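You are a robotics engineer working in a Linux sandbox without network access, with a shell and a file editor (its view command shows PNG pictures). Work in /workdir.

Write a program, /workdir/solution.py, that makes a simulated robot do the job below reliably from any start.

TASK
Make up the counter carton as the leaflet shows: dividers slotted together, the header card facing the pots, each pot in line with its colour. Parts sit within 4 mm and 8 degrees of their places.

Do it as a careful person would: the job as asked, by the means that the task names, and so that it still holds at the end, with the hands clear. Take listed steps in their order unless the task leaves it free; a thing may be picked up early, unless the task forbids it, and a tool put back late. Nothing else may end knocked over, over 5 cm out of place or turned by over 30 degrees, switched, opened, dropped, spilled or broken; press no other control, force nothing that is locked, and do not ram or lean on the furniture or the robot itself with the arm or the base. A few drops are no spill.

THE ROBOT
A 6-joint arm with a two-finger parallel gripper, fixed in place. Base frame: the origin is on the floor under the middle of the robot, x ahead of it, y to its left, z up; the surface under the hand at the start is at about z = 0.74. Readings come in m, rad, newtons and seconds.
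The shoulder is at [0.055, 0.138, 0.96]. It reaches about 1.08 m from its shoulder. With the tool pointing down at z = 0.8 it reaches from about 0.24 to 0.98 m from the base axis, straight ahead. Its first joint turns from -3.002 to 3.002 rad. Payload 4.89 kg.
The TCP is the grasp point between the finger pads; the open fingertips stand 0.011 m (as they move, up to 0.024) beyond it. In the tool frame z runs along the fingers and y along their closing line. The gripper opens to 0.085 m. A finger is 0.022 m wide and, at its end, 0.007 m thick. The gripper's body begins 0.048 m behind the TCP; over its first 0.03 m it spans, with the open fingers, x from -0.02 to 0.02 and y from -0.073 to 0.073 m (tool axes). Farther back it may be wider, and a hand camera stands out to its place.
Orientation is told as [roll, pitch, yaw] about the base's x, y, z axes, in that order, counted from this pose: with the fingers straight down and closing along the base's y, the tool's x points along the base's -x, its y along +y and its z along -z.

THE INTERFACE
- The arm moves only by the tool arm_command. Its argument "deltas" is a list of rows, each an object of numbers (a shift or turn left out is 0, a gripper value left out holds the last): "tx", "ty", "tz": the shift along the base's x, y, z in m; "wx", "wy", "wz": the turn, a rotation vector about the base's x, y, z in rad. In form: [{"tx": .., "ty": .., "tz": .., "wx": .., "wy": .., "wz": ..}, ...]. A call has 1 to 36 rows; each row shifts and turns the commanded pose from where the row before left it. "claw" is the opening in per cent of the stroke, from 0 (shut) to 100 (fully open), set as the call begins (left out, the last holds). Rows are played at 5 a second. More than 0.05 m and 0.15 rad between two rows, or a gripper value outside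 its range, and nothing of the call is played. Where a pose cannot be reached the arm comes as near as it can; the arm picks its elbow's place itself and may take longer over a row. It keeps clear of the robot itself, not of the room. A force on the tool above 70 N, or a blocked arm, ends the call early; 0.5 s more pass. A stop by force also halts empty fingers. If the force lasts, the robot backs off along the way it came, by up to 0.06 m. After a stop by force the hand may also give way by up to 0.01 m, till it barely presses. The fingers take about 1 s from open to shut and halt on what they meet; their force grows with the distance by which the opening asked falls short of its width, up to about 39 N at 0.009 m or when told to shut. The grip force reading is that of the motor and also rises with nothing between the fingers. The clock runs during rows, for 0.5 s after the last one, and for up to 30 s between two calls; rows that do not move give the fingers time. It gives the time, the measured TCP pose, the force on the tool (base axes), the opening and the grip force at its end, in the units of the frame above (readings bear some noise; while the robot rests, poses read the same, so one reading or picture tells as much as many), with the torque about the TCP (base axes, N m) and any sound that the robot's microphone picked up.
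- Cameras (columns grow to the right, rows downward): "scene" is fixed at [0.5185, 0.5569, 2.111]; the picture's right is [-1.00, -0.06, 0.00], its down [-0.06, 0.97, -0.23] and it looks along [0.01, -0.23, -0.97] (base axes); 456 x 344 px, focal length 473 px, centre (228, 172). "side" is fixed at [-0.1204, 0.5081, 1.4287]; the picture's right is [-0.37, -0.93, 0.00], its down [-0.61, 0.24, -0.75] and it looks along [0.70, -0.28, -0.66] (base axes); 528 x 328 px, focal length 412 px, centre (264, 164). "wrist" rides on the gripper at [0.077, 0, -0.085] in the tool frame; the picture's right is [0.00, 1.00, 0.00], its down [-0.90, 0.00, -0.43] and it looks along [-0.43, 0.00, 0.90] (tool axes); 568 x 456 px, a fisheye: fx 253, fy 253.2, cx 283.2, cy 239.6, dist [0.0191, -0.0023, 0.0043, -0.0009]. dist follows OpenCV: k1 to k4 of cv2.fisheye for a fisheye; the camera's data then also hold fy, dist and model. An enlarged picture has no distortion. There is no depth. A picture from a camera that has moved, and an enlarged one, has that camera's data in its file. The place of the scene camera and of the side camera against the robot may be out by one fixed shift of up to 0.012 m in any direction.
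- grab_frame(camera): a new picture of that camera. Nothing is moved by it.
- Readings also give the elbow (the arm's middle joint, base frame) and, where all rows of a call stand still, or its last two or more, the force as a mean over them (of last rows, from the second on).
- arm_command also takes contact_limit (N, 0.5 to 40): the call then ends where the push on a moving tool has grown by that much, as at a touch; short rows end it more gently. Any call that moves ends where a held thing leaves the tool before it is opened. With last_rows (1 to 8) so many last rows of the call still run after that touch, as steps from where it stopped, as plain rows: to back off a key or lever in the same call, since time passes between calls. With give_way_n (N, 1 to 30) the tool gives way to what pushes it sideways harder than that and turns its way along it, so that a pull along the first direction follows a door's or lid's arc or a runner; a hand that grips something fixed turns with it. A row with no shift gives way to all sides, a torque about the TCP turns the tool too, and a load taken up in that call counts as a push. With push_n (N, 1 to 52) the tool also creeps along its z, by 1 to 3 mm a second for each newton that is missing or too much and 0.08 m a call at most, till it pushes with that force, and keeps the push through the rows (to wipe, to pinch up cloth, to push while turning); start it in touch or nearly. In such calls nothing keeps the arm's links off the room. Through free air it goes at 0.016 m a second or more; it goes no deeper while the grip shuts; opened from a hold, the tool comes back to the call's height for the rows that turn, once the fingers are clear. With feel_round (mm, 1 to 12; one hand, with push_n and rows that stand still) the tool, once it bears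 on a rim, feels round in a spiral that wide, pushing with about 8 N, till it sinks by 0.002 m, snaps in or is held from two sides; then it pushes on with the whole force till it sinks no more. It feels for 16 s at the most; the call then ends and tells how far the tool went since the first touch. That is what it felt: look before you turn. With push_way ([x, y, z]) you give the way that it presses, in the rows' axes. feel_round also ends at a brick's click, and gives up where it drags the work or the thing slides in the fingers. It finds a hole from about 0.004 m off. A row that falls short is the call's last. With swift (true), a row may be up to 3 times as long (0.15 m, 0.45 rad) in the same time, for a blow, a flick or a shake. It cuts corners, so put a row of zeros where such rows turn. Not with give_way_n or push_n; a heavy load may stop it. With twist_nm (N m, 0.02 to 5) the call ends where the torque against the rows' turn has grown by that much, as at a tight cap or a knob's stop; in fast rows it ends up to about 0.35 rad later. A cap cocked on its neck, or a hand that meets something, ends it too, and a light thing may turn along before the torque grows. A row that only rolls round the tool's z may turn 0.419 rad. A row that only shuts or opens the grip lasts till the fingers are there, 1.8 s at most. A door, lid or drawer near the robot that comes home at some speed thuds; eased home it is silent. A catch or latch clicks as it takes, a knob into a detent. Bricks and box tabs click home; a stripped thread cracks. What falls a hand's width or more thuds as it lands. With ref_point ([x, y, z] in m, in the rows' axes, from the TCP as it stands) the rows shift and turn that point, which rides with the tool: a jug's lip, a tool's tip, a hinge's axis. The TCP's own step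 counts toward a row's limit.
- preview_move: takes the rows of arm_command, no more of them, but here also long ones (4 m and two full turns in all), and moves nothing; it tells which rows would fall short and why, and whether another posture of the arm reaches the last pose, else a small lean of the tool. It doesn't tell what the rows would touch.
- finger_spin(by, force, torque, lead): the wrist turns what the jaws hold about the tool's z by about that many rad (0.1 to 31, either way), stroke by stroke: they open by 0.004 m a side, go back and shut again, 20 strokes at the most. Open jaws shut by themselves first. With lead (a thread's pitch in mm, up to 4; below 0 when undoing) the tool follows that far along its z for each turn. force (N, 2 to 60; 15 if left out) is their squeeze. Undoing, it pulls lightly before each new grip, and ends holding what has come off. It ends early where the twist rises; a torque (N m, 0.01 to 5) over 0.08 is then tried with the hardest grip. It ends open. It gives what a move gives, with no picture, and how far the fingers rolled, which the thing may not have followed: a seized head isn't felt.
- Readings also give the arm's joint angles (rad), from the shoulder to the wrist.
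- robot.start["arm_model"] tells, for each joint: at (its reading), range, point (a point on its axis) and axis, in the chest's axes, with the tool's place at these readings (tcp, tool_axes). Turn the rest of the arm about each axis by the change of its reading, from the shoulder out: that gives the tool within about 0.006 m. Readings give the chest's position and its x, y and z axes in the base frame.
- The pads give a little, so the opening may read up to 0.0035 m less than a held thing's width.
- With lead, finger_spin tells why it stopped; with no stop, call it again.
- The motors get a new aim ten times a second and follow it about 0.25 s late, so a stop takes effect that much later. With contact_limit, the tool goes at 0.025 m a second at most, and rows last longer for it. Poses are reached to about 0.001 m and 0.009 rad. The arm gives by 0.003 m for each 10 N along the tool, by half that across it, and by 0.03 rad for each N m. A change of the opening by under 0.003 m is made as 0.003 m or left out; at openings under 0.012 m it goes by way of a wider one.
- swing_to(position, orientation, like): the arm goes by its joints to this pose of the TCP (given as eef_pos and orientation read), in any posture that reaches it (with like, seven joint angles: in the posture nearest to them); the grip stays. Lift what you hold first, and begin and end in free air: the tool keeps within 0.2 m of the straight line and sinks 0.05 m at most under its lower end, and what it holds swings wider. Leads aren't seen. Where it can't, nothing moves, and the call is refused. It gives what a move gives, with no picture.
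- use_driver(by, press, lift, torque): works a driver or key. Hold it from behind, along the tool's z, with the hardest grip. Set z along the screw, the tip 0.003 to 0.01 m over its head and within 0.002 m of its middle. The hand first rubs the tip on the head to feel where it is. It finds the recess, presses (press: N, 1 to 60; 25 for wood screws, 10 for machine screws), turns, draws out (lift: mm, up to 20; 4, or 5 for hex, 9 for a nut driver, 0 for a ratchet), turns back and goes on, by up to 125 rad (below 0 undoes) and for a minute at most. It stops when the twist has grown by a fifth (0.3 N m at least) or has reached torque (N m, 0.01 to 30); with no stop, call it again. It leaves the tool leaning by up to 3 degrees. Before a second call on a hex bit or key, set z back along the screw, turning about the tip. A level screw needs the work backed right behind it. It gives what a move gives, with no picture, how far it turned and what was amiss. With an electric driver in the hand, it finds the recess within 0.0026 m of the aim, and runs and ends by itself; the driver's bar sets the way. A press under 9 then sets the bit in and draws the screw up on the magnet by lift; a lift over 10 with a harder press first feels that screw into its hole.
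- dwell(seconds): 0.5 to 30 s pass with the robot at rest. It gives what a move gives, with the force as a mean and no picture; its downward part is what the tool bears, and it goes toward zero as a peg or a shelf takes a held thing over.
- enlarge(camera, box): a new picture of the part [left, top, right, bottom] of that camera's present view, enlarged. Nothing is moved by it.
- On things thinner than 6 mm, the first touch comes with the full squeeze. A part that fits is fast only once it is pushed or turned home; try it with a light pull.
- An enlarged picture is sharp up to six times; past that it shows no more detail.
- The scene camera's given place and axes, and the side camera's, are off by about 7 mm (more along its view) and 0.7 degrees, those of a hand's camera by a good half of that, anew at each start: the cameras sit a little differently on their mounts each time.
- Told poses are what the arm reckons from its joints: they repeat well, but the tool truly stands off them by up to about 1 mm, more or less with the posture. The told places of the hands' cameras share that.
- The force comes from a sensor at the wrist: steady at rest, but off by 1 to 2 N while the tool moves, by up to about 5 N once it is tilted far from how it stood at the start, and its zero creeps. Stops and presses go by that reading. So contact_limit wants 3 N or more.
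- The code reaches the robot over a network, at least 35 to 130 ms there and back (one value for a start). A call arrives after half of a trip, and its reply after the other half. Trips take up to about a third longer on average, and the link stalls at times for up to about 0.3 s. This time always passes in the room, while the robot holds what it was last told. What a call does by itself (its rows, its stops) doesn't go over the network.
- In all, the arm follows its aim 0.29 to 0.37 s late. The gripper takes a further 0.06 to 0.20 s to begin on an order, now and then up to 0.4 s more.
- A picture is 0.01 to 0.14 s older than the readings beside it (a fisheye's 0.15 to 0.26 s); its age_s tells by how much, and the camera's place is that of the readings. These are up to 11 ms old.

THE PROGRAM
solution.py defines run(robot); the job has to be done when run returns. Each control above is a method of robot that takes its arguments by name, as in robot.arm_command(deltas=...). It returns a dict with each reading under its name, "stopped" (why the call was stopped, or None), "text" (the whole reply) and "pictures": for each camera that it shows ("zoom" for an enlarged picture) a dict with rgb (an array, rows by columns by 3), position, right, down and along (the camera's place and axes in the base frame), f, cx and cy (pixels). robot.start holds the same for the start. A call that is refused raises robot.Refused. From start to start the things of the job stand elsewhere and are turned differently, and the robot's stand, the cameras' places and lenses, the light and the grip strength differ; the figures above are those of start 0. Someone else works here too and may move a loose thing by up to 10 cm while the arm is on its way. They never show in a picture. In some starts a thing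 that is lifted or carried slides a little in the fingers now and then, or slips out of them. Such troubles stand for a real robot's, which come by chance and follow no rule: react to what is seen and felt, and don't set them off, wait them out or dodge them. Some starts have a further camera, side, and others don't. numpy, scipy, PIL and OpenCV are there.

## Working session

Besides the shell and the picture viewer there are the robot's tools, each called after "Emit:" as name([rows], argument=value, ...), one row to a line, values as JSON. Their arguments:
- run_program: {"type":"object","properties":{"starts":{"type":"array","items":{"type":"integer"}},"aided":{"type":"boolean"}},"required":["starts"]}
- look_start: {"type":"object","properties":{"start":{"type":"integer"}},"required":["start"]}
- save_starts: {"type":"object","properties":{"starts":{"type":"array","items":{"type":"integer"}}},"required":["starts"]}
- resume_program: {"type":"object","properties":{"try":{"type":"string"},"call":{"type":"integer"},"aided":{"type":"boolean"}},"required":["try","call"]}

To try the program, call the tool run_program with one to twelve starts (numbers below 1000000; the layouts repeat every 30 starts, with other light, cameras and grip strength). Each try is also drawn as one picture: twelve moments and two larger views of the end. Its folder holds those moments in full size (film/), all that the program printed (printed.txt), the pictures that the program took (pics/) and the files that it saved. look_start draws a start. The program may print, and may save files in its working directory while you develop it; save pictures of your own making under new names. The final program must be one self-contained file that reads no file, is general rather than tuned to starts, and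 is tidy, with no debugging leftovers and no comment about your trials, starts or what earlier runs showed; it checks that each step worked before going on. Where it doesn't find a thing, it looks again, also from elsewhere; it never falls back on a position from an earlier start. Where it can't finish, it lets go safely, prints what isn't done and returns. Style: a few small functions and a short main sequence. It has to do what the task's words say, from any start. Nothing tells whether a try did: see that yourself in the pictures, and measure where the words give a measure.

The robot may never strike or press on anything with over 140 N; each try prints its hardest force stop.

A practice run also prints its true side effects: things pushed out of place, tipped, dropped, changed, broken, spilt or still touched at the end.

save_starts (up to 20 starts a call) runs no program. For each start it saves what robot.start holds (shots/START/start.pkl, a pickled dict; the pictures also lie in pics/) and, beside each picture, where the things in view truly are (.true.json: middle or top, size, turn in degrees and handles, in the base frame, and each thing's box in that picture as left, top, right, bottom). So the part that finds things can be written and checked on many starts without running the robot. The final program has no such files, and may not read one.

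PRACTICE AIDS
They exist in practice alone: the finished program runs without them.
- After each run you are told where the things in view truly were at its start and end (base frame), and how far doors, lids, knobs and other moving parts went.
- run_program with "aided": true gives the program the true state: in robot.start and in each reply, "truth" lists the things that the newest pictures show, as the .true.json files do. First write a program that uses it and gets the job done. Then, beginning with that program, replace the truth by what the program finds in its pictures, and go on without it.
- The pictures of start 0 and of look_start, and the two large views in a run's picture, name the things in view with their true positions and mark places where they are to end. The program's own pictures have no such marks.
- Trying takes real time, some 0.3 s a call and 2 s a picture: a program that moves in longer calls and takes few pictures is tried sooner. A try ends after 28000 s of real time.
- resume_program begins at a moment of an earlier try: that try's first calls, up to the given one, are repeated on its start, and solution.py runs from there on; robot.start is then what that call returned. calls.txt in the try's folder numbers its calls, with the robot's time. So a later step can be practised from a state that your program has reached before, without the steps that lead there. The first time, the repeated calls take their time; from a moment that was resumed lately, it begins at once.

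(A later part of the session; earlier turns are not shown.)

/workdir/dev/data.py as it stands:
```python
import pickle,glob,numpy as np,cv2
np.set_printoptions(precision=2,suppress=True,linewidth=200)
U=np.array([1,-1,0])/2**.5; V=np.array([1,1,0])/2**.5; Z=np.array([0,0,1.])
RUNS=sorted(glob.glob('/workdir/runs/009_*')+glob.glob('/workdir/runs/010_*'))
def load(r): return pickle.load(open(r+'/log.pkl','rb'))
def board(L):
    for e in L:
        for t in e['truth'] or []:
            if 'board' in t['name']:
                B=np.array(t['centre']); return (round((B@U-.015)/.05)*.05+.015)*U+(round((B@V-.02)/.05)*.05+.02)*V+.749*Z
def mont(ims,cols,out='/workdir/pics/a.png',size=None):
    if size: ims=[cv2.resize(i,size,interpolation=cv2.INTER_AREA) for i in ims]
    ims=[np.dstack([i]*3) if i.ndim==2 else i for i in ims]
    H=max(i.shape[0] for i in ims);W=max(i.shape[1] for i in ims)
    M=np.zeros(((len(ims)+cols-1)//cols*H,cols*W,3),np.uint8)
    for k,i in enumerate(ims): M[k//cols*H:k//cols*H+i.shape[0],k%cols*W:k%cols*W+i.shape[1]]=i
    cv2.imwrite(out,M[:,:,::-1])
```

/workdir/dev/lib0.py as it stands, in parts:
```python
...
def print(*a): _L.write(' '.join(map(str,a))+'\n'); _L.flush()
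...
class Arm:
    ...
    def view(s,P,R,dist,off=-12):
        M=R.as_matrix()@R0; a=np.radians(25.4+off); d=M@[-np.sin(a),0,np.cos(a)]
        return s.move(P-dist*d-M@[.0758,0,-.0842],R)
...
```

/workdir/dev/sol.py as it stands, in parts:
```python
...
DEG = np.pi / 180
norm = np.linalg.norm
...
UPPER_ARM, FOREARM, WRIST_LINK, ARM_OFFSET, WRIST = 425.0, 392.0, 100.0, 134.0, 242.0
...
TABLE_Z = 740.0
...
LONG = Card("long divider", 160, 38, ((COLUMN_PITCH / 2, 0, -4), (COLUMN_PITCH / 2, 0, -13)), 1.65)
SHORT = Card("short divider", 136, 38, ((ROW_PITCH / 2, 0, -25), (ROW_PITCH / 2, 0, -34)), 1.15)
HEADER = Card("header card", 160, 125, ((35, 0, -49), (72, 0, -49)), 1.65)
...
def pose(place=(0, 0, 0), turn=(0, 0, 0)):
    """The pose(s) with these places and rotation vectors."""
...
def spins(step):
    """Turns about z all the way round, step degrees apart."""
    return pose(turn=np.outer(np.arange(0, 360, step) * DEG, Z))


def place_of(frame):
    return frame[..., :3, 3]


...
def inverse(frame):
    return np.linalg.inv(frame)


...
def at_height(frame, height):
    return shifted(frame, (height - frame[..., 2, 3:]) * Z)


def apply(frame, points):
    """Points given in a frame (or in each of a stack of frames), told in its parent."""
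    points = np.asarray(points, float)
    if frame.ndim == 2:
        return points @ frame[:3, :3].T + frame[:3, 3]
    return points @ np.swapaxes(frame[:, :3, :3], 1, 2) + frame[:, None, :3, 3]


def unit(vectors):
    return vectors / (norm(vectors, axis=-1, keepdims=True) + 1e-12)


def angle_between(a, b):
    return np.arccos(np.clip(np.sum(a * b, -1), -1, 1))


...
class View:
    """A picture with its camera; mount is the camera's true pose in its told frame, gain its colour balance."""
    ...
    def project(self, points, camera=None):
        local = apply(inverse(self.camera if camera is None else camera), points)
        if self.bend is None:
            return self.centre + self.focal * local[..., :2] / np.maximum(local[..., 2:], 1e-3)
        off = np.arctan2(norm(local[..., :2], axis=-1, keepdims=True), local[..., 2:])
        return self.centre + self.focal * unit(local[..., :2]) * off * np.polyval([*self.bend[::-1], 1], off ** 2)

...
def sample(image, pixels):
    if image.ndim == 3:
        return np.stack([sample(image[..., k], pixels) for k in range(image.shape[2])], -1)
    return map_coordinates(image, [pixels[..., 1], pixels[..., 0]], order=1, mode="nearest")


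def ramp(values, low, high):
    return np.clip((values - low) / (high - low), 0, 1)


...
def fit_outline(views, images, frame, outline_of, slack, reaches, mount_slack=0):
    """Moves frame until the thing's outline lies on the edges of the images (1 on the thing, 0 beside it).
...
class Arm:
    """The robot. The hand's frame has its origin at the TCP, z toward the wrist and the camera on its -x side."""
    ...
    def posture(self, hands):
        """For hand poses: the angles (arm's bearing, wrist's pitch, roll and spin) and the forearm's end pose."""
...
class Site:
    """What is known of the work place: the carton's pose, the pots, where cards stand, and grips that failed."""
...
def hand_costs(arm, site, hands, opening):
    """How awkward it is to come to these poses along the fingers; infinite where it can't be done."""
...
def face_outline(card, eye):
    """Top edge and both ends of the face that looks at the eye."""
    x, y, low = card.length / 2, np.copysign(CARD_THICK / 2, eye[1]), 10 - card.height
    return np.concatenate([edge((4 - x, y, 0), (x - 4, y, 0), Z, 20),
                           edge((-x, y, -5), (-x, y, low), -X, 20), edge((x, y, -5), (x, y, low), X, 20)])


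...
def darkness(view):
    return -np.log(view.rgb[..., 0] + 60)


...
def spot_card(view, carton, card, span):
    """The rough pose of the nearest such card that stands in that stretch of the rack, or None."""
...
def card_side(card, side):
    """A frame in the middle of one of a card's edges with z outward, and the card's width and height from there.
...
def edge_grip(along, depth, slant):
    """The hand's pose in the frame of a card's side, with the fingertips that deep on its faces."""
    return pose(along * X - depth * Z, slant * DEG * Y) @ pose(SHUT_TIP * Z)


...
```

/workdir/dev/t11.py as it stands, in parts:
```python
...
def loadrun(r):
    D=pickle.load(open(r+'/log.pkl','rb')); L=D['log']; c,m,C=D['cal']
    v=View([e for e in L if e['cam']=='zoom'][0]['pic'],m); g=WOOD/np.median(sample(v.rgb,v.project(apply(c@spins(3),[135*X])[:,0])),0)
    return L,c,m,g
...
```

Emit:
run_program(starts=[0,1,2,3,4,6], aided=true)

```text
start 0: the program ran to its end; ended at 1178 s after 623 calls; force stops 0; side effects: none; picture: runs/026_start0/film.png
truly, at the start (base frame, m): long divider middle [0.428, 0.407, 0.768], turned -135.0 degrees; short divider middle [0.463, 0.371, 0.768], turned -135.0 degrees; long divider middle [0.357, 0.477, 0.768], turned -135.0 degrees; short divider middle [0.392, 0.442, 0.768], turned -135.0 degrees; red bolt pot middle [0.472, 0.13, 0.779], turned -66.0 degrees; red bolt pot middle [0.903, 0.108, 0.779], turned 21.0 degrees; red bolt pot middle [0.667, 0.142, 0.779], turned 16.0 degrees; blue nut pot middle [0.645, -0.04, 0.779], turned 98.0 degrees; blue nut pot middle [0.728, 0.11, 0.779], turned -14.0 degrees; blue nut pot middle [0.706, 0.03, 0.779], turned -25.0 degrees; yellow washer pot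 middle [0.746, 0.202, 0.779], turned -33.0 degrees; yellow washer pot middle [0.823, 0.066, 0.779], turned 140.0 degrees; yellow washer pot middle [0.546, 0.099, 0.779], turned -99.0 degrees; header card middle [0.32, 0.515, 0.811], turned 45.0 degrees; carton kit board middle [0.555, 0.251, 0.754], turned -45.0 degrees; counter carton middle [0.589, 0.285, 0.774], turned -45.0 degrees
truly, at the end (base frame, m): long divider middle [0.605, 0.299, 0.772], turned -45.0 degrees; short divider middle [0.607, 0.264, 0.772], turned -135.0 degrees; long divider middle [0.571, 0.266, 0.772], turned 135.0 degrees; short divider middle [0.569, 0.302, 0.772], turned -135.0 degrees; red bolt pot middle [0.472, 0.13, 0.779], turned -66.0 degrees; red bolt pot middle [0.903, 0.108, 0.779], turned 21.0 degrees; red bolt pot middle [0.667, 0.142, 0.779], turned 16.0 degrees; blue nut pot middle [0.645, -0.04, 0.779], turned 98.0 degrees; blue nut pot middle [0.728, 0.11, 0.779], turned -14.0 degrees; blue nut pot middle [0.706, 0.03, 0.779], turned -25.0 degrees; yellow washer pot middle [0.746, 0.202, 0.779], turned -33.0 degrees; yellow washer pot middle [0.823, 0.066, 0.779], turned 140.0 degrees; yellow washer pot middle [0.546, 0.099, 0.779], turned -99.0 degrees; header card middle [0.639, 0.335, 0.815], turned -45.0 degrees; counter carton middle [0.59, 0.285, 0.774], turned -45.0 degrees; carton kit board middle [0.555, 0.251, 0.754], turned -45.0 degrees
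The carton is made up.

start 1: the program ran to its end; ended at 2195 s after 1152 calls; force stops 0; side effects: none; picture: runs/026_start1/film.png
truly, at the start (base frame, m): long divider middle [0.428, 0.477, 0.768], turned -135.0 degrees; short divider middle [0.463, 0.442, 0.768], turned -135.0 degrees; long divider middle [0.357, 0.548, 0.768], turned -135.0 degrees; short divider middle [0.392, 0.513, 0.768], turned -135.0 degrees; red bolt pot middle [0.694, 0.206, 0.779], turned 116.0 degrees; red bolt pot middle [0.881, 0.178, 0.779], turned 117.0 degrees; red bolt pot middle [0.618, 0.071, 0.779], turned -162.0 degrees; blue nut pot middle [0.729, -0.029, 0.779], turned -129.0 degrees; blue nut pot middle [0.498, 0.156, 0.779], turned 85.0 degrees; blue nut pot middle [0.847, 0.239, 0.779], turned 165.0 degrees; yellow washer pot middle [0.823, 0.051, 0.779], turned -69.0 degrees; yellow washer pot middle [0.494, 0.257, 0.779], turned -91.0 degrees; yellow washer pot middle [0.612, 0.189, 0.779], turned -18.0 degrees; header card middle [0.32, 0.585, 0.811], turned 45.0 degrees; carton kit board middle [0.555, 0.322, 0.754], turned -45.0 degrees
truly, at the end (base frame, m): long divider middle [0.604, 0.371, 0.772], turned -45.0 degrees; short divider middle [0.607, 0.335, 0.772], turned -135.0 degrees; long divider middle [0.571, 0.338, 0.772], turned -45.0 degrees; short divider middle [0.568, 0.374, 0.772], turned -135.0 degrees; red bolt pot middle [0.694, 0.207, 0.779], turned 116.0 degrees; red bolt pot middle [0.881, 0.179, 0.779], turned 117.0 degrees; red bolt pot middle [0.618, 0.071, 0.779], turned -162.0 degrees; blue nut pot middle [0.729, -0.029, 0.779], turned -129.0 degrees; blue nut pot middle [0.498, 0.156, 0.779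], turned 85.0 degrees; blue nut pot middle [0.847, 0.239, 0.779], turned 165.0 degrees; yellow washer pot middle [0.823, 0.051, 0.779], turned -69.0 degrees; yellow washer pot middle [0.495, 0.257, 0.779], turned -95.0 degrees; yellow washer pot middle [0.611, 0.189, 0.779], turned -18.0 degrees; header card middle [0.64, 0.407, 0.815], turned -45.0 degrees; counter carton middle [0.59, 0.357, 0.774], turned -45.0 degrees; carton kit board middle [0.555, 0.322, 0.754], turned -45.0 degrees
The carton is made up.

start 2: the program ran to its end; ended at 2858 s after 1551 calls; force stops 0; side effects: none; picture: runs/026_start2/film.png
truly, at the start (base frame, m): long divider middle [0.605, 0.371, 0.768], turned -135.0 degrees; short divider middle [0.64, 0.336, 0.768], turned -135.0 degrees; long divider middle [0.534, 0.442, 0.768], turned -135.0 degrees; short divider middle [0.569, 0.407, 0.768], turned -135.0 degrees; red bolt pot middle [0.643, 0.148, 0.779], turned -10.0 degrees; red bolt pot middle [0.948, 0.105, 0.779], turned -108.0 degrees; red bolt pot middle [0.718, 0.12, 0.779], turned -32.0 degrees; blue nut pot middle [0.784, 0.006, 0.779], turned -163.0 degrees; blue nut pot middle [0.712, 0.03, 0.779], turned -107.0 degrees; blue nut pot middle [0.823, -0.089, 0.779], turned -78.0 degrees; yellow washer pot middle [0.916, 0.223, 0.779], turned 41.0 degrees; yellow washer pot middle [0.864, -0.147, 0.779], turned -105.0 degrees; yellow washer pot middle [0.998, -0.149, 0.759], turned -137.0 degrees; header card middle [0.496, 0.479, 0.811], turned 45.0 degrees; carton kit board middle [0.732, 0.216, 0.754], turned -45.0 degrees; counter carton middle [0.766, 0.25, 0.774], turned -45.0 degrees
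truly, at the end (base frame, m): long divider middle [0.781, 0.264, 0.772], turned 135.0 degrees; short divider middle [0.783, 0.228, 0.772], turned -136.0 degrees; long divider middle [0.747, 0.231, 0.772], turned -46.0 degrees; short divider middle [0.744, 0.268, 0.772], turned -136.0 degrees; red bolt pot middle [0.644, 0.149, 0.779], turned -10.0 degrees; red bolt pot middle [0.948, 0.105, 0.779], turned -108.0 degrees; red bolt pot middle [0.718, 0.12, 0.779], turned -32.0 degrees; blue nut pot middle [0.784, 0.006, 0.779], turned -163.0 degrees; blue nut pot middle [0.712, 0.031, 0.779], turned -107.0 degrees; blue nut pot middle [0.823, -0.089, 0.779], turned -78.0 degrees; yellow washer pot middle [0.916, 0.223, 0.779], turned 41.0 degrees; yellow washer pot middle [0.864, -0.147, 0.779], turned -105.0 degrees; yellow washer pot middle [0.998, -0.149, 0.759], turned -137.0 degrees; header card middle [0.501, 0.48, 0.829], turned 135.0 degrees; carton kit board middle [0.732, 0.216, 0.754], turned -45.0 degrees; counter carton middle [0.767, 0.25, 0.774], turned -46.0 degrees
Stopped: the header card fell and could not be stood up again. Not done: the header card.

start 3: the program ran to its end; ended at 2491 s after 1284 calls; force stops 0; side effects: none; picture: runs/026_start3/film.png
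truly, at the start (base frame, m): long divider middle [0.463, 0.301, 0.768], turned -135.0 degrees; short divider middle [0.499, 0.265, 0.768], turned -135.0 degrees; long divider middle [0.392, 0.371, 0.768], turned -135.0 degrees; short divider middle [0.428, 0.336, 0.768], turned -135.0 degrees; red bolt pot middle [0.922, -0.144, 0.758], turned 45.0 degrees; red bolt pot middle [0.751, -0.041, 0.779], turned 72.0 degrees; red bolt pot middle [0.478, 0.075, 0.779], turned -108.0 degrees; blue nut pot middle [0.688, -0.097, 0.779], turned 12.0 degrees; blue nut pot middle [0.66, 0.013, 0.779], turned 169.0 degrees; blue nut pot middle [0.599, -0.063, 0.779], turned -80.0 degrees; yellow washer pot middle [0.773, 0.185, 0.779], turned -40.0 degrees; yellow washer pot middle [0.547, -0.011, 0.779], turned 81.0 degrees; yellow washer pot middle [0.714, -0.187, 0.779], turned 3.0 degrees; header card middle [0.355, 0.409, 0.811], turned 45.0 degrees; carton kit board middle [0.59, 0.145, 0.754], turned -45.0 degrees; counter carton middle [0.625, 0.179, 0.774], turned -45.0 degrees
truly, at the end (base frame, m): long divider middle [0.64, 0.193, 0.772], turned 135.0 degrees; short divider middle [0.642, 0.157, 0.772], turned -135.0 degrees; long divider middle [0.607, 0.16, 0.772], turned -45.0 degrees; short divider middle [0.603, 0.196, 0.772], turned -135.0 degrees; red bolt pot middle [0.922, -0.144, 0.758], turned 45.0 degrees; red bolt pot middle [0.751, -0.041, 0.779], turned 72.0 degrees; red bolt pot middle [0.478, 0.075, 0.779], turned -108.0 degrees; blue nut pot middle [0.688, -0.097, 0.779], turned 12.0 degrees; blue nut pot middle [0.661, 0.013, 0.779], turned 169.0 degrees; blue nut pot middle [0.599, -0.063, 0.779], turned -80.0 degrees; yellow washer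 pot middle [0.773, 0.184, 0.779], turned -40.0 degrees; yellow washer pot middle [0.547, -0.011, 0.779], turned 81.0 degrees; yellow washer pot middle [0.714, -0.187, 0.779], turned 3.0 degrees; header card middle [0.356, 0.41, 0.829], turned -45.0 degrees; counter carton middle [0.625, 0.179, 0.774], turned -45.0 degrees; carton leaflet middle [0.827, 0.375, 0.873], turned -42.0 degrees
Stopped: the header card fell and could not be stood up again. Not done: the header card.

start 4: the program ran to its end; ended at 2275 s after 1167 calls; force stops 0; side effects: none; picture: runs/026_start4/film.png
truly, at the start (base frame, m): long divider middle [0.499, 0.336, 0.768], turned -135.0 degrees; short divider middle [0.534, 0.301, 0.768], turned -135.0 degrees; long divider middle [0.428, 0.407, 0.768], turned -135.0 degrees; short divider middle [0.463, 0.371, 0.768], turned -135.0 degrees; red bolt pot middle [0.96, -0.11, 0.758], turned -135.0 degrees; red bolt pot middle [0.997, 0.041, 0.779], turned -71.0 degrees; red bolt pot middle [0.626, 0.006, 0.779], turned 162.0 degrees; blue nut pot middle [0.76, 0.132, 0.779], turned -65.0 degrees; blue nut pot middle [0.892, 0.031, 0.779], turned -56.0 degrees; blue nut pot middle [0.559, 0.081, 0.779], turned -51.0 degrees; yellow washer pot middle [0.74, 0.063, 0.779], turned -55.0 degrees; yellow washer pot middle [0.499, 0.109, 0.779], turned 92.0 degrees; yellow washer pot middle [0.702, -0.122, 0.779], turned 22.0 degrees; header card middle [0.39, 0.444, 0.811], turned 45.0 degrees; carton kit board middle [0.626, 0.18, 0.754], turned -45.0 degrees; counter carton middle [0.66, 0.215, 0.774], turned -45.0 degrees
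truly, at the end (base frame, m): long divider middle [0.674, 0.228, 0.772], turned 135.0 degrees; short divider middle [0.677, 0.192, 0.772], turned -135.0 degrees; long divider middle [0.641, 0.195, 0.772], turned 135.0 degrees; short divider middle [0.638, 0.231, 0.772], turned 45.0 degrees; red bolt pot middle [0.96, -0.11, 0.758], turned -135.0 degrees; red bolt pot middle [0.997, 0.041, 0.779], turned -71.0 degrees; red bolt pot middle [0.627, 0.006, 0.779], turned 162.0 degrees; blue nut pot middle [0.76, 0.132, 0.779], turned -65.0 degrees; blue nut pot middle [0.892, 0.031, 0.779], turned -56.0 degrees; blue nut pot middle [0.559, 0.081, 0.779], turned -51.0 degrees; yellow washer pot middle [0.74, 0.063, 0.779], turned -55.0 degrees; yellow washer pot middle [0.499, 0.109, 0.779], turned 92.0 degrees; yellow washer pot middle [0.702, -0.122, 0.779], turned 22.0 degrees; header card middle [0.375, 0.427, 0.829], turned 104.0 degrees; carton leaflet middle [0.836, 0.431, 0.873], turned -41.0 degrees; counter carton middle [0.66, 0.214, 0.774], turned -45.0 degrees
Stopped: the header card fell and could not be stood up again. Not done: the header card.

start 6: the program ran to its end; ended at 1512 s after 782 calls; force stops 0; side effects: none; picture: runs/026_start6/film.png
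truly, at the start (base frame, m): long divider middle [0.428, 0.336, 0.768], turned -135.0 degrees; short divider middle [0.463, 0.301, 0.768], turned -135.0 degrees; long divider middle [0.357, 0.407, 0.768], turned -135.0 degrees; short divider middle [0.392, 0.371, 0.768], turned -135.0 degrees; red bolt pot middle [0.736, -0.142, 0.779], turned 37.0 degrees; red bolt pot middle [0.909, 0.006, 0.779], turned 15.0 degrees; red bolt pot middle [0.877, 0.085, 0.779], turned 15.0 degrees; blue nut pot middle [0.655, -0.153, 0.779], turned 12.0 degrees; blue nut pot middle [0.733, 0.0, 0.779], turned -151.0 degrees; blue nut pot middle [0.778, 0.124, 0.779], turned 20.0 degrees; yellow washer pot middle [0.609, -0.093, 0.779], turned 84.0 degrees; yellow washer pot middle [0.53, 0.055, 0.779], turned -29.0 degrees; yellow washer pot middle [0.627, 0.004, 0.779], turned -65.0 degrees; header card middle [0.32, 0.444, 0.811], turned 45.0 degrees
truly, at the end (base frame, m): long divider middle [0.604, 0.229, 0.772], turned 135.0 degrees; short divider middle [0.606, 0.193, 0.772], turned 44.0 degrees; long divider middle [0.57, 0.196, 0.772], turned 135.0 degrees; short divider middle [0.568, 0.233, 0.772], turned -136.0 degrees; red bolt pot middle [0.736, -0.142, 0.779], turned 37.0 degrees; red bolt pot middle [0.909, 0.006, 0.779], turned 15.0 degrees; red bolt pot middle [0.877, 0.085, 0.779], turned 15.0 degrees; blue nut pot middle [0.656, -0.151, 0.779], turned 12.0 degrees; blue nut pot middle [0.733, 0.0, 0.779], turned -151.0 degrees; blue nut pot middle [0.778, 0.124, 0.779], turned 20.0 degrees; yellow washer pot middle [0.609, -0.093, 0.779], turned 84.0 degrees; yellow washer pot middle [0.53, 0.055, 0.779], turned -29.0 degrees; yellow washer pot middle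 [0.627, 0.004, 0.779], turned -65.0 degrees; header card middle [0.641, 0.265, 0.815], turned -46.0 degrees; counter carton middle [0.59, 0.215, 0.774], turned -46.0 degrees; carton kit board middle [0.555, 0.18, 0.754], turned -45.0 degrees
The carton is made up.
```

```bash
cd /workdir; python dev/rec.py runs/026_* | sed 's/ seat:F rack:N$//; s/scooped ins:T/sc I/; s/ righted rack:Y ins:T seat:T/ OK/' | cut -c1-220
```

```text
== runs/026_start0 clock 1177.8

DROPPED long divider 7 12 |
     [-46.4 -11.1 31.3] 100 ('err', [-0, -1, 0], 102) sc1.24 #82 plan:c24.10 side1 slant0. sc I ins:T OK rack:Y
DROPPED long divider 8 15 |
     [-136.2 -6.6 40.7] 93 ('err', [0, -0, -0], 92) sc1.00 #199 plan:c27.55 side0 slant0. sc I OK
DROPPED short divider 3 9 |
     [-60.1 -10. 44. ] 93 ('err', [1, -0, 0], 90) sc0.81 #291 plan:c27.62 side0 slant0. scooped SLIP ! stand_card ('a move was stopped') ! right_card ('a move was stopped') rack:N
     [-186. -26.7 10.2] 66 ('err', [0, -1, 0], 63) sc1.28 #322 plan:c22.69 side0 slant0. ! scoop_card ('the fingers met something beside a card') rack:N
     [-185.8 -26.7 9.6] 66 ('err', [0, -1, -0], 63) sc1.29 #353 plan:c24.30 side0 slant0. sc I OK
DROPPED short divider 1 12 |
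     [-210.5 -21.7 23. ] 2 ('err', [0, -1, 4], 0) sc0.83 #445 plan:c7.93 side0 slant0. sc I OK
DROPPED header card 6 18 |
     [-165.5 37. 29.7] 92 ('err', [0, -1, -0], 93) sc0.83 #546 plan:c25.03 side1 slant0. sc I ins:T OK
== runs/026_start1 clock 2194.9

DROPPED long divider 2 12 |
     [-111.2 -23.5 9.4] 68 ('err', [-1, -1, 2], 72) sc1.01 #98 plan:c25.79 side0 slant0. ! scoop_card ('the fingers missed a card') rack:N
     [-118.3 -24.4 7.3] 69 ('err', [-1, -1, 0], 73) sc0.95 #127 plan:c26.04 side0 slant0. ! scoop_card ('the fingers met something beside a card') rack:N
     [-117.5 -24.2 7.8] 65 ('err', [0, -0, 1], 73) sc0.95 #158 plan:c25.37 side0 slant0. ! scoop_card ('the fingers missed a card') rack:N
     [-116.3 -23.9 8.6] 71 ('err', [-1, -1, 1], 78) sc0.92 #187 plan:c28.91 side0 slant0. sc I OK rack:Y
DROPPED long divider 6 15 |
     [-188.3 -15.2 28.9] 101 ('err', [-1, -1, -1], 102) sc0.91 #297 plan:c28.99 side-1 slant0. sc I ins:T OK
DROPPED short divider 0 9 |
     [-106.1 -20.6 8.4] 67 ('err', [-1, 0, 0], 68) sc0.74 #412 plan:c34.58 side-1 slant20. sc I ! right_card ('the fingers missed a card') rack:N
     [-138.5 -35.8 24.2] 89 ('err', [0, 1, -1], 90) sc1.11 #452 plan:c25.52 side0 slant-20. sc I OK
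DROPPED short divider 1 12 |
     [-214.5 -20.5 9.4] 65 ('err', [-1, 0, -1], 63) sc1.26 #596 plan:c20.52 side0 slant0. sc I OK
DROPPED header card 5 18 |
     [-298.3 107.8 3.2] 93 ('err', [-0, 1, -1], 93) sc1.17 #687 plan:c34.15 side-1 slant0. scooped ! stand_card ('there is no room to stand the header card up' ! right_card ('there is no room to stand the header card up'
     [-296.2 112.9 2.6] 93 ('err', [-0, 1, -1], 94) sc1.12 #719 plan:c35.81 side-1 slant0. ! scoop_card ('the fingers missed a card') rack:N
     [-293.4 120.7 1.8] 94 ('err', [-1, 1, -2], 94) sc1.12 #752 plan:c36.30 side1 slant0. sc I ! stand_card ('there is no room to stand the header card up' ! right_card ('there is no room to stand the header card up' rac
     [-351.8 -21.6 79.8] 90 ('err', [-1, 1, -0], 90) sc0.85 #803 plan:c11.00 side1 slant0. sc I ! stand_card ('there is no room to stand the header card up' ! right_card ('there is no room to stand the header card up' ra
     [-351.2 -45.7 79.8] 91 ('err', [-0, 1, -0], 90) sc0.85 #867 plan:c11.02 side1 slant0. sc I ! stand_card ('there is no room to stand the header card up' ! right_card ('there is no room to stand the header card up' ra
     [-353.7 -24.7 79.6] 90 ('err', [-1, 0, -0], 90) sc0.84 #909 plan:c12.02 side1 slant0. sc I ! stand_card ('there is no room to stand the header card up' ! right_card ('there is no room to stand the header card up' ra
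     [-353.2 -23.1 79.3] 90 ('err', [-1, 1, -1], 90) sc0.82 #959 plan:c12.66 side1 slant0. sc I ! stand_card ('there is no room to stand the header card up' ! right_card ('there is no room to stand the header card up' ra
     [-350.8 -71.1 80.7] 90 ('err', [0, 1, 1], 90) sc0.90 #999 plan:c10.94 side1 slant0. sc I ! stand_card ('there is no room to stand the header card up' ! right_card ('there is no room to stand the header card up' rack
     [-351. -46.4 80.3] 91 ('err', [-1, 1, 0], 90) sc0.86 #1047 plan:c12.85 side1 slant0. sc I ! stand_card ('there is no room to stand the header card up' ! right_card ('there is no room to stand the header card up' rac
     [-351.9 -25.1 79.6] 90 ('err', [-1, 0, -0], 90) sc0.84 #1093 plan:c13.01 side0 slant40. sc I OK
== runs/026_start2 clock 2858.3

DROPPED long divider 7 12 |
     [-47.4 -7.8 31.3] 99 ('err', [-1, 0, -1], 100) sc1.27 #82 plan:c23.85 side1 slant0. sc I ins:T OK rack:Y
DROPPED long divider 4 15 |
     [-197.7 -23.9 18.2] 2 ('err', [-0, 0, -1], 0) sc0.78 #203 plan:c8.04 side0 slant0. sc I OK
DROPPED short divider 0 9 |
     [-110.3 -20.6 9. ] 66 ('err', [-1, 0, 2], 72) sc1.12 #287 plan:c29.31 side0 slant-20. sc I righted rack:N
     [-299.8 2.6 19.3] 2 ('err', [0, -1, 0], 0) sc0.77 #392 plan:c9.40 side0 slant0. sc I righted rack:N
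     [-300.3 -25. 19.6] 3 ('err', [0, -1, 1], 0) sc0.67 #467 plan:c9.45 side0 slant0. sc I OK
DROPPED short divider 1 12 |
     [-211.9 -19.7 9.7] 62 ('err', [-0, 0, -1], 60) sc1.28 #555 plan:c19.66 side0 slant0. sc I OK
DROPPED header card 6 18 |
     [-162.4 39.1 27.4] 90 ('err', [-1, 0, -1], 90) sc0.82 #640 plan:c30.73 side2 slant0. sc I ! stand_card ('there is no room to stand the header card up' ! right_card ('there is no room to stand the header card up' rac
     [-352.1 -14.8 62.6] 179 ('err', [0, 0, 1], 180) sc0.80 #705 plan:c13.92 side2 slant0. sc I ! stand_card ('there is no room to stand the header card up' ! right_card ('there is no room to stand the header card up' ra
     [-352.6 -46.9 61.8] 179 ('err', [-0, -1, -0], 180) sc0.94 #788 plan:c13.88 side2 slant0. sc I ! stand_card ('there is no room to stand the header card up' ! right_card ('there is no room to stand the header card up'
     [-352.4 -20.6 62.3] 180 ('err', [-0, 0, 0], 180) sc0.86 #858 plan:c15.10 side2 slant0. sc I ! stand_card ('there is no room to stand the header card up' ! right_card ('there is no room to stand the header card up' r
     [-352.7 -23.4 62. ] 179 ('err', [-0, 0, 0], 180) sc0.91 #931 plan:c15.17 side2 slant0. sc I ! stand_card ('there is no room to stand the header card up' ! right_card ('there is no room to stand the header card up' r
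     [-351.2 -68.9 63. ] 179 ('err', [-0, -0, 0], 179) sc0.93 #1056 plan:c14.25 side2 slant0. sc I ! stand_card ('there is no room to stand the header card up' ! right_card ('there is no room to stand the header card up'
     [-353. -45.3 61.8] 179 ('err', [-1, 0, -0], 180) sc0.93 #1115 plan:c15.85 side2 slant0. sc I ! stand_card ('there is no room to stand the header card up' ! right_card ('there is no room to stand the header card up' 
     [-352.6 -23.8 62.1] 180 ('err', [-0, -0, 0], 180) sc0.90 #1190 plan:c15.82 side2 slant0. sc I ! stand_card ('there is no room to stand the header card up' ! right_card ('there is no room to stand the header card up'
     [-351.9 -27.9 62.1] 179 ('err', [-1, -0, -1], 179) sc0.96 #1307 plan:c16.04 side1 slant40. sc I ! stand_card ('there is no room to stand the header card up' ! right_card ('there is no room to stand the header card u
     [-354.6 -41. 79.8] 90 ('err', [-2, 0, -0], 90) sc0.88 #1387 plan:c10.90 side1 slant0. sc I ! stand_card ('there is no room to stand the header card up' ! right_card ('there is no room to stand the header card up' ra
     [-352.6 -21.2 79.5] 90 ('err', [-2, -1, -0], 90) sc0.83 #1435 plan:c11.31 side1 slant0. sc I ! stand_card ('there is no room to stand the header card up' ! right_card ('there is no room to stand the header card up' 
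     [-352.9 -68.8 81.6] 90 ('err', [1, -0, 2], 90) sc0.90 #1497 plan:c11.06 side1 slant0. sc I ! stand_card ('there is no room to stand the header card up' ! right_card ('there is no room to stand the header card up' ! 
== runs/026_start3 clock 2491.3

DROPPED long divider 6 12 |
     [-99.1 16.5 45.4] 87 ('err', [0, -0, -1], 86) sc0.86 #82 plan:c24.66 side0 slant0. sc I OK rack:Y
DROPPED long divider 4 16 |
     [-203.2 -24.1 20.9] 2 ('err', [0, 1, 2], 1) sc0.72 #208 plan:c8.04 side0 slant0. sc I OK
DROPPED short divider 0 9 |
     [-117.3 -21.6 4. ] 78 ('err', [-1, -0, 3], 90) sc0.96 #294 plan:none nudged rack:N
     [-111.1 -203.8 0.3] 89 ('err', [0, -1, -1], 90) sc1.25 #321 plan:none nudged rack:N
     [-110.2 -210. 0.7] 89 ('err', [0, -1, -0], 90) sc1.22 #348 plan:c32.24 side0 slant0. ! scoop_card ('the fingers missed a card') rack:N
     [-115. -210. 0.1] 89 ('err', [1, 0, -1], 90) sc1.23 #378 plan:c31.46 side-1 slant0. sc I ! stand_card ('there is no room to stand the short divider u ! right_card ('there is no room to stand the short divider u rack
     [-299.7 -26.9 67.4] 90 ('err', [-1, 0, -1], 90) sc0.88 #433 plan:c10.91 side-1 slant0. sc I ! stand_card ('there is no room to stand the short divider u ! right_card ('there is no room to stand the short divider u r
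     [-133.1 -24.8 25.1] 90 ('err', [1, 0, -1], 90) sc1.15 #475 plan:c26.03 side0 slant20. sc I OK
DROPPED short divider 8 12 |
     [-59.9 -6.5 43.1] 90 ('err', [1, -1, -1], 90) sc0.77 #565 plan:c29.18 side0 slant0. sc I OK
DROPPED header card 7 18 |
     [-252.6 115. 2. ] 94 ('err', [-1, -0, -2], 94) sc1.15 #654 plan:c37.25 side-1 slant0. sc I ! stand_card ('there is no room to stand the header card up' ! right_card ('there is no room to stand the header card up' ra
     [-352.5 -17.3 79.2] 90 ('err', [-1, 0, -1], 90) sc1.01 #702 plan:c10.91 side-1 slant0. sc I ! stand_card ('there is no room to stand the header card up' ! right_card ('there is no room to stand the header card up' r
     [-354. -47. 79.2] 90 ('err', [-0, -0, -1], 90) sc0.99 #764 plan:c10.99 side-1 slant0. sc I ! stand_card ('there is no room to stand the header card up' ! right_card ('there is no room to stand the header card up' ra
     [-354.3 -22.8 80.1] 90 ('err', [-0, -0, 0], 90) sc1.02 #816 plan:c12.10 side-1 slant0. sc I ! stand_card ('there is no room to stand the header card up' ! right_card ('there is no room to stand the header card up' r
     [-352.4 -22.1 79.3] 90 ('err', [-1, -0, -1], 90) sc0.99 #889 plan:c12.52 side-1 slant0. sc I ! stand_card ('there is no room to stand the header card up' ! right_card ('there is no room to stand the header card up' 
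     [-352.7 -70.9 79.4] 90 ('err', [-0, -0, -1], 90) sc1.03 #935 plan:c10.95 side-1 slant0. sc I ! stand_card ('there is no room to stand the header card up' ! right_card ('there is no room to stand the header card up' 
     [-349.7 -47.9 79.9] 90 ('err', [-0, 0, -0], 90) sc0.97 #991 plan:c12.26 side-1 slant0. sc I ! stand_card ('there is no room to stand the header card up' ! right_card ('there is no room to stand the header card up' r
     [-353.2 -23.3 80.9] 90 ('err', [0, 0, 1], 90) sc1.01 #1031 plan:c13.17 side-1 slant0. sc I ! stand_card ('there is no room to stand the header card up' ! right_card ('there is no room to stand the header card up' ra
     [-352. -23.7 80.9] 90 ('err', [-0, -0, 1], 90) sc0.99 #1100 plan:c13.26 side-1 slant20. sc I ! stand_card ('there is no room to stand the header card up' ! right_card ('there is no room to stand the header card up' 
     [-353.4 -45. 79.8] 90 ('err', [-0, -0, -0], 90) sc0.98 #1158 plan:c12.81 side-1 slant0. sc I ! stand_card ('there is no room to stand the header card up' ! right_card ('there is no room to stand the header card up' 
     [-352.7 -24.1 80.3] 90 ('err', [-0, 0, 0], 90) sc0.99 #1216 plan:c13.28 side-1 slant-20. sc I ! stand_card ('there is no room to stand the header card up' ! right_card ('there is no room to stand the header card up'
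     [-354. -46.5 79.3] 90 ('err', [-0, 0, -1], 90) sc1.00 #1260 plan:c13.33 side-1 slant-20. sc I ! stand_card ('there is no room to stand the header card up' ! right_card ('there is no room to stand the header card up'
== runs/026_start4 clock 2274.6

DROPPED long divider 0 12 |
     [-179.9 -19.1 19.7] 4 ('err', [-1, 0, 1], 0) sc0.79 #82 plan:c9.14 side0 slant0. sc I OK rack:Y
DROPPED long divider 1 16 |
     [-280.4 -20.1 4.2] 57 ('err', [-2, 0, -4], 69) sc0.73 #188 plan:c23.35 side0 slant0. ! scoop_card ('the fingers met something beside a card') rack:N
     [-280.9 -20.7 8.8] 64 ('err', [-2, -0, 1], 69) sc0.73 #219 plan:c22.70 side0 slant0. sc I OK
DROPPED short divider 5 9 |
     [-17.8 -5.6 43.9] 90 ('err', [0, -0, -0], 90) sc1.01 #315 plan:c29.96 side0 slant0. sc I righted rack:N
     [-299.5 -19.9 19.8] 3 ('err', [-0, -0, 1], 0) sc0.71 #384 plan:c8.65 side0 slant0. sc I OK
DROPPED short divider 3 12 |
     [-170.6 -16.8 22.3] 1 ('err', [2, 0, 3], 0) sc0.87 #494 plan:c8.19 side0 slant0. sc I OK
DROPPED header card 2 18 |
     [-217.6 81.4 6.9] 88 ('err', [0, -0, -0], 88) sc0.86 #585 plan:c28.87 side0 slant-20. ! scoop_card ('the fingers met something beside a card') rack:N
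     [-217.6 80.8 6.9] 88 ('err', [0, -1, -0], 88) sc0.72 #628 plan:c28.72 side-1 slant0. sc I ! stand_card ('there is no room to stand the header card up' ! right_card ('there is no room to stand the header card up' rac
     [-350.6 -30.6 79.3] 90 ('err', [-0, 0, -1], 90) sc0.98 #675 plan:c11.00 side-1 slant0. sc I ! stand_card ('there is no room to stand the header card up' ! right_card ('there is no room to stand the header card up' r
     [-350.4 -47.9 80. ] 90 ('err', [0, 0, 0], 90) sc1.02 #717 plan:c11.31 side-1 slant0. sc I ! stand_card ('there is no room to stand the header card up' ! right_card ('there is no room to stand the header card up' rac
     [-352.1 -25.2 80.7] 90 ('err', [0, 1, 1], 90) sc0.99 #779 plan:c11.67 side-1 slant0. sc I ! stand_card ('there is no room to stand the header card up' ! right_card ('there is no room to stand the header card up' rac
     [-351.2 -24.1 80.7] 90 ('err', [1, -0, 1], 90) sc0.99 #823 plan:c12.49 side-1 slant0. sc I ! stand_card ('there is no room to stand the header card up' ! right_card ('there is no room to stand the header card up' ra
     [-353.5 -24.6 80.8] 90 ('err', [1, 1, 1], 90) sc1.01 #873 plan:c12.37 side-1 slant0. sc I ! stand_card ('there is no room to stand the header card up' ! right_card ('there is no room to stand the header card up' rac
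     [-349.8 -48.3 80. ] 90 ('err', [-0, 0, 0], 90) sc1.01 #929 plan:c12.34 side-1 slant0. sc I ! stand_card ('there is no room to stand the header card up' ! right_card ('there is no room to stand the header card up' ra
     [-353.8 -25.4 80. ] 90 ('err', [0, 1, 0], 90) sc1.02 #971 plan:c12.95 side-1 slant-20. sc I ! stand_card ('there is no room to stand the header card up' ! right_card ('there is no room to stand the header card up' r
     [-350.5 -48.8 80.6] 90 ('err', [-0, 0, 1], 90) sc1.00 #1015 plan:c12.78 side-1 slant20. sc I ! stand_card ('there is no room to stand the header card up' ! right_card ('there is no room to stand the header card up' 
     [-350.4 -25.8 80.8] 90 ('err', [1, 0, 1], 90) sc1.00 #1081 plan:c13.29 side-1 slant20. sc I ! stand_card ('there is no room to stand the header card up' ! right_card ('there is no room to stand the header card up' r
     [-351.2 -24.9 80.2] 90 ('err', [1, 0, 0], 90) sc1.01 #1125 plan:c13.86 side-1 slant-20. sc I ! stand_card ('there is no room to stand the header card up' ! right_card ('there is no room to stand the header card up' 
== runs/026_start6 clock 1512.0

DROPPED long divider 4 12 |
     [-133. 10.7 40.7] 93 ('err', [-0, -1, -0], 93) sc0.87 #91 plan:c27.29 side0 slant0. sc I OK rack:Y
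DROPPED long divider 8 16 |
     [-151.1 -7.4 39.4] 93 ('err', [-1, 0, -1], 93) sc0.92 #201 plan:c27.18 side0 slant0. sc I OK
DROPPED short divider 0 9 |
     [-115.9 -21. 7.8] 72 ('err', [-2, 0, 1], 75) sc1.15 #287 plan:c31.20 side0 slant-20. ! scoop_card ('the fingers missed a card') rack:N
     [-118.7 -21. 2.7] 86 ('err', [-2, 0, 2], 90) sc0.98 #316 plan:none nudged rack:N
     [-118.5 -202.6 1.3] 91 ('err', [-1, -0, 0], 90) sc1.23 #344 plan:c37.69 side2 slant0. scooped ! stand_card ('there is no room to stand the short divider u ! right_card ('there is no room to stand the short divider u
     [-115.9 -202.3 1. ] 91 ('err', [-0, 0, 0], 90) sc1.21 #376 plan:c38.54 side2 slant0. scooped ! stand_card ('there is no room to stand the short divider u ! right_card ('there is no room to stand the short divider u 
     [-112.5 -202. 0.9] 91 ('err', [-0, -0, -0], 90) sc1.22 #410 plan:c38.82 side2 slant0. scooped ! stand_card ('there is no room to stand the short divider u ! right_card ('there is no room to stand the short divider u
     [-112.3 -201.4 1. ] 90 ('err', [0, 0, 0], 90) sc1.22 #442 plan:c32.77 side0 slant0. SLIP ! scoop_card ('a move was stopped') rack:N
     [-123.8 -202. 1. ] 90 ('err', [-0, -0, 0], 90) sc1.25 #471 plan:c32.54 side0 slant0. sc I OK
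DROPPED short divider 6 12 |
     [-117.7 -11.2 19.3] 1 ('err', [0, -1, 0], 0) sc0.91 #582 plan:c8.31 side0 slant0. sc I OK
DROPPED header card 10 18 |
     [-117.5 49.3 38.8] 83 ('err', [-0, -0, -1], 83) sc0.77 #701 plan:c25.43 side1 slant-20. sc I ins:T OK
```

```bash
cd /workdir/dev && cat > t25.py <<'E'
from data import *
from sol import *
LAY=pickle.load(open('lay.pkl','rb'))
arm=Arm.__new__(Arm); arm.shoulder=np.array([60,0,960.])
def why(h):
    a,f=arm.posture(h[None]); st=place_of(f)-arm.shoulder; span=norm(st); fold=np.arccos((UPPER_ARM**2+span**2-FOREARM**2)/(2*UPPER_ARM*span))
    return f"spin{a[0,3]/DEG:.0f} roll{a[0,2]/DEG:.0f} out{norm((apply(h,WRIST*Z)-arm.shoulder)[:2]):.0f} elb{((fold-angle_between(unit(st),Z))/DEG)[0]:.0f}"
for s in (2,3):
    site=Site(pose(LAY[s][0],-45*DEG*Z)); site.cards=[]
    for card,x in ((HEADER,-352),(SHORT,-200)):
      for side in (1,-1):
        rim,wide,_=card_side(card,side); corner=edge_grip(-side*(wide/2-12),12,-45*side); g=rim@corner
        for sp in (90,-90):
            h=site.carton@pose((x,-48,card.height),sp*DEG*Z)@g
            print(s,card.name[0],side,sp,np.round(hand_costs(arm,site,h[None],14),1),why(h),'| high',why(at_height(h,TABLE_Z+130+card.length)))
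E
python t25.py; python - <<'E'
import pickle
S=pickle.load(open('/workdir/shots/6/start.pkl','rb')); print(S['arm_model']['range'])
E
grep -A12 "> find_card (short" ../runs/026_start2/log.txt | grep dbg | head -12 | tr -s ' ' | tr '\n' ' '
```

```text
2 h 1 90 [inf] spin5 roll-5 out881 elb-76 | high spin5 roll-5 out881 elbnan
2 h 1 -90 [inf] spin-168 roll12 out370 elb-22 | high spin-168 roll12 out370 elb4
2 h -1 90 [2.5] spin12 roll12 out370 elb-22 | high spin12 roll12 out370 elb4
2 h -1 -90 [inf] spin-175 roll-5 out881 elb-76 | high spin-175 roll-5 out881 elbnan
2 s 1 90 [inf] spin12 roll-12 out877 elb-73 | high spin12 roll-12 out877 elbnan
2 s 1 -90 [2.7] spin-152 roll25 out400 elb-39 | high spin-152 roll25 out400 elb-2
2 s -1 90 [2.5] spin28 roll25 out400 elb-39 | high spin28 roll25 out400 elb-2
2 s -1 -90 [inf] spin-168 roll-12 out877 elb-73 | high spin-168 roll-12 out877 elbnan
3 h 1 90 [2.5] spin3 roll-3 out735 elb-43 | high spin3 roll-3 out735 elb-38
3 h 1 -90 [inf] spin-169 roll11 out232 elb-14 | high spin-169 roll11 out232 elb32
3 h -1 90 [inf] spin11 roll11 out232 elb-14 | high spin11 roll11 out232 elb32
3 h -1 -90 [inf] spin-177 roll-3 out735 elb-43 | high spin-177 roll-3 out735 elb-38
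3 s 1 90 [4.2] spin12 roll-12 out722 elb-47 | high spin12 roll-12 out722 elb-36
3 s 1 -90 [inf] spin-139 roll33 out242 elb-47 | high spin-139 roll33 out242 elb31
3 s -1 90 [inf] spin41 roll33 out242 elb-47 | high spin41 roll33 out242 elb31
3 s -1 -90 [inf] spin-168 roll-12 out722 elb-47 | high spin-168 roll-12 out722 elb-36
[[-2.96706, 2.96706], [-1.65806, 1.95477], [0.0, 0.0], [0.03491, 2.86234], [-1.15192, 4.76475], [-2.96706, 2.96706], [-3.05433, 3.05433]]/workdir/dev/t25.py:6: RuntimeWarning: invalid value encountered in arccos
  a,f=arm.posture(h[None]); st=place_of(f)-arm.shoulder; span=norm(st); fold=np.arccos((UPPER_ARM**2+span**2-FOREARM**2)/(2*UPPER_ARM*span))
```

```bash
cd /workdir/dev && for s in 2 4; do grep -A22 "< right_card <\[-[23][09]" ../runs/026_start$s/log.txt | grep "dbg\|< right\|< find_card" | head -24 | tr -s ' ' | cut -c1-50 | tr '\n' ' '; echo; echo; done
```

```text
 < right_card <[-200.4 -25.1 37.4] [ 0. 0. -89.9]>  dbg (0.97, 0.78, 0.01)  < find_card <[-200.6 -26.2 37. ] [ 0.1 0.1 90.1]>  < right_card <[-200.3 -24.9 37.4] [ 0. 0. -89.8]>  dbg (0.97, 0.64, 0.01)  < find_card <[-200.5 -25.2 36.5] [-0. -0. 90.2]>   < right_card <[-300.6 -25.4 37.4] [ 0. 0. 90.1]>   dbg (0.50, 0.37, 0.00)  dbg (0.50, 0.37, 0.00)  dbg (0.50, 0.37, 0.00)  dbg (0.50, 0.37, 0.00)  dbg (0.50, 0.39, 0.00)  dbg (0.50, 0.39, 0.00)  < find_card None 0.4s  < right_card <[-300.6 -25.4 37.4] [ 0. 0. 90.1]>   dbg (0.84, -0.11, 0.01)  dbg (0.84, -0.11, 0.00)  dbg (0.81, -0.10, 0.00)  dbg (0.81, -0.10, 0.00)  dbg (0.82, -0.13, 0.02)  dbg (0.82, -0.13, 0.00)  < find_card None 0.4s  < right_card <[-200.6 -25.2 37.4] [ 0. 0. 90.1]>   dbg (0.72, 0.16, 0.01) 

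 < right_card <[-299.8 -24.5 38. ] [ 0. 0. 90.]> 0  dbg (0.83, -0.03, 0.02)  dbg (0.83, -0.03, 0.02)  < find_card None 0.2s  dbg (0.58, <[-300. -19.9 42.6] [-1.5 -1.4 90. ]>) 
```

```bash
cd /workdir/dev && cat > t26.py <<'E'
from t11 import *
def slots_show(view, frames, card):
    marks = np.concatenate([np.linspace(*card.mark, 3) * (side, 1, 1) for side in (-1, 1)])
    points = np.concatenate([marks, -card.height * Z - marks])
    left, mid, right = (np.log(sample(view.rgb, view.project(apply(frames, points + x * X))) + 8) for x in (-5, 0, 5))
    odd = ramp(np.minimum(norm(mid - left, axis=-1), norm(mid - right, axis=-1)), 0.06, 0.3)
    return np.mean(odd[..., :6] - odd[..., 6:], -1)
if __name__=='__main__':
  for r in sorted(glob.glob('../runs/02[456]_*')):
    L,c,m,g=loadrun(r); es=[e for e in L if e['tag']=='pack_card/find_card']; out=[]
    for k,card in zip(range(0,len(es),3),(LONG,LONG,SHORT,SHORT)):
        vs=[View(e['pic'],m,g) for e in es[k:k+3]]
        f=spot_card(vs[0],c,card,(-420,-100))
        f,_,share=fit_outline(vs[1:],[darkness(v) for v in vs[1:]],f,partial(face_outline,card),(5,5,2,.02,0,.05),(4,2,1,1))
        out.append(card.name[0]+f'{share:.2f}'+str([round(float(slots_show(v,t@pose(-1.5*Y),card)),2) for v,t in zip(vs[1:],f@spins(180))]))
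    print(r[-12:],*out)
E
python t26.py
```

```text
/024_start26 l0.97[1.0, 1.0] l0.92[1.0, 0.79] s1.00[0.82, 0.82] s0.76[0.55, 0.86]
/024_start37 l0.97[0.99, 0.69] l0.97[1.0, 0.53] s0.95[1.0, 0.87] s0.92[0.8, 0.87]
/024_start41 l0.97[0.75, 0.96] l0.97[0.83, 0.98] s1.00[0.9, 1.0] s0.76[0.52, 0.96]
/024_start56 l0.96[0.5, 1.0] l0.90[0.61, 1.0] s0.70[0.4, 1.0] s0.63[0.49, 0.97]
s/025_start0 l0.97[0.83, 0.95] l0.79[0.85, 0.96] s0.83[0.37, 0.97] s0.64[0.43, 0.91]
s/025_start1 l0.97[0.94, 1.0] l0.82[0.91, 0.99] s0.86[0.72, 0.94] s0.68[0.45, 0.93]
s/025_start2 l0.97[0.86, 1.0]
s/025_start3 l0.97[0.78, 0.98] l0.82[0.98, 1.0]
s/025_start4 l0.97[0.88, 0.95] l0.82[0.91, 0.75] s0.95[0.57, 0.94] s0.70[0.31, 0.88]
s/025_start6 l0.97[0.98, 0.99] l0.80[0.88, 0.77] s0.97[0.84, 0.92] s0.54[0.4, 0.77]
s/026_start0 l0.97[0.74, 0.92] l0.80[0.96, 0.93] s0.81[0.46, 0.94] s0.63[0.4, 0.89]
s/026_start1 l0.97[0.87, 1.0] l0.96[0.99, 1.0] s0.83[0.69, 0.94] s0.68[0.56, 0.96]
s/026_start2 l0.97[0.91, 1.0] l0.88[0.89, 0.98] s0.93[0.69, 0.94] s0.68[0.27, 0.87]
s/026_start3 l0.97[0.67, 1.0] l0.82[0.87, 0.98] s0.83[0.44, 0.99] s0.66[0.39, 1.0]
s/026_start4 l0.98[0.9, 1.0] l0.81[0.96, 0.99] s0.83[0.65, 0.91] s0.72[0.4, 0.9]
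s/026_start6 l0.97[0.93, 1.0] l0.82[0.86, 0.81] s0.50[0.53, 0.0] s0.70[0.47, 0.95]
```

```bash
cd /workdir/dev && cat > t27.py <<'E'
from t11 import *
ims=[]
for r,k in (('026_start6',6),('024_start56',9),('026_start0',9),('026_start0',3)):
    L,c,m,g=loadrun('../runs/'+r); es=[e for e in L if e['tag']=='pack_card/find_card']; card=SHORT if k>3 else LONG
    vs=[View(e['pic'],m,g) for e in es[k:k+3]]
    f=spot_card(vs[0],c,card,(-420,-100))
    f,_,share=fit_outline(vs[1:],[darkness(v) for v in vs[1:]],f,partial(face_outline,card),(5,5,2,.02,0,.05),(4,2,1,1))
    print(share,place_of(inverse(c)@f))
    for v in vs[1:]:
        im=np.clip(v.rgb,0,255).astype(np.uint8).copy()
        for q in v.project(apply(f,face_outline(card,place_of(inverse(f)@v.camera))[::3,0])): cv2.circle(im,tuple(q.round().astype(int)),1,(255,0,255),-1)
        h=im.shape[0]; ims.append(im[h//2-h//5:h//2+h//5])
mont(ims,2,size=(640,256))
E
python t27.py
```

```text
0.5 [-249.51  -25.31   38.78]
0.6333333333333333 [-250.09  -25.41   38.15]
0.6333333333333333 [-250.06  -25.09   37.85]
0.8 [-299.66  -24.7    37.69]
```

View /workdir/dev/pics/a.png

```text
The path /workdir/dev/pics/a.png does not exist. Please provide a valid path.
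```

```bash
cd /workdir/dev && grep -A8 "def mont" data.py
```

```text
def mont(ims,cols,out='/workdir/pics/a.png',size=None):
    if size: ims=[cv2.resize(i,size,interpolation=cv2.INTER_AREA) for i in ims]
    ims=[np.dstack([i]*3) if i.ndim==2 else i for i in ims]
    H=max(i.shape[0] for i in ims);W=max(i.shape[1] for i in ims)
    M=np.zeros(((len(ims)+cols-1)//cols*H,cols*W,3),np.uint8)
    for k,i in enumerate(ims): M[k//cols*H:k//cols*H+i.shape[0],k%cols*W:k%cols*W+i.shape[1]]=i
    cv2.imwrite(out,M[:,:,::-1])
```

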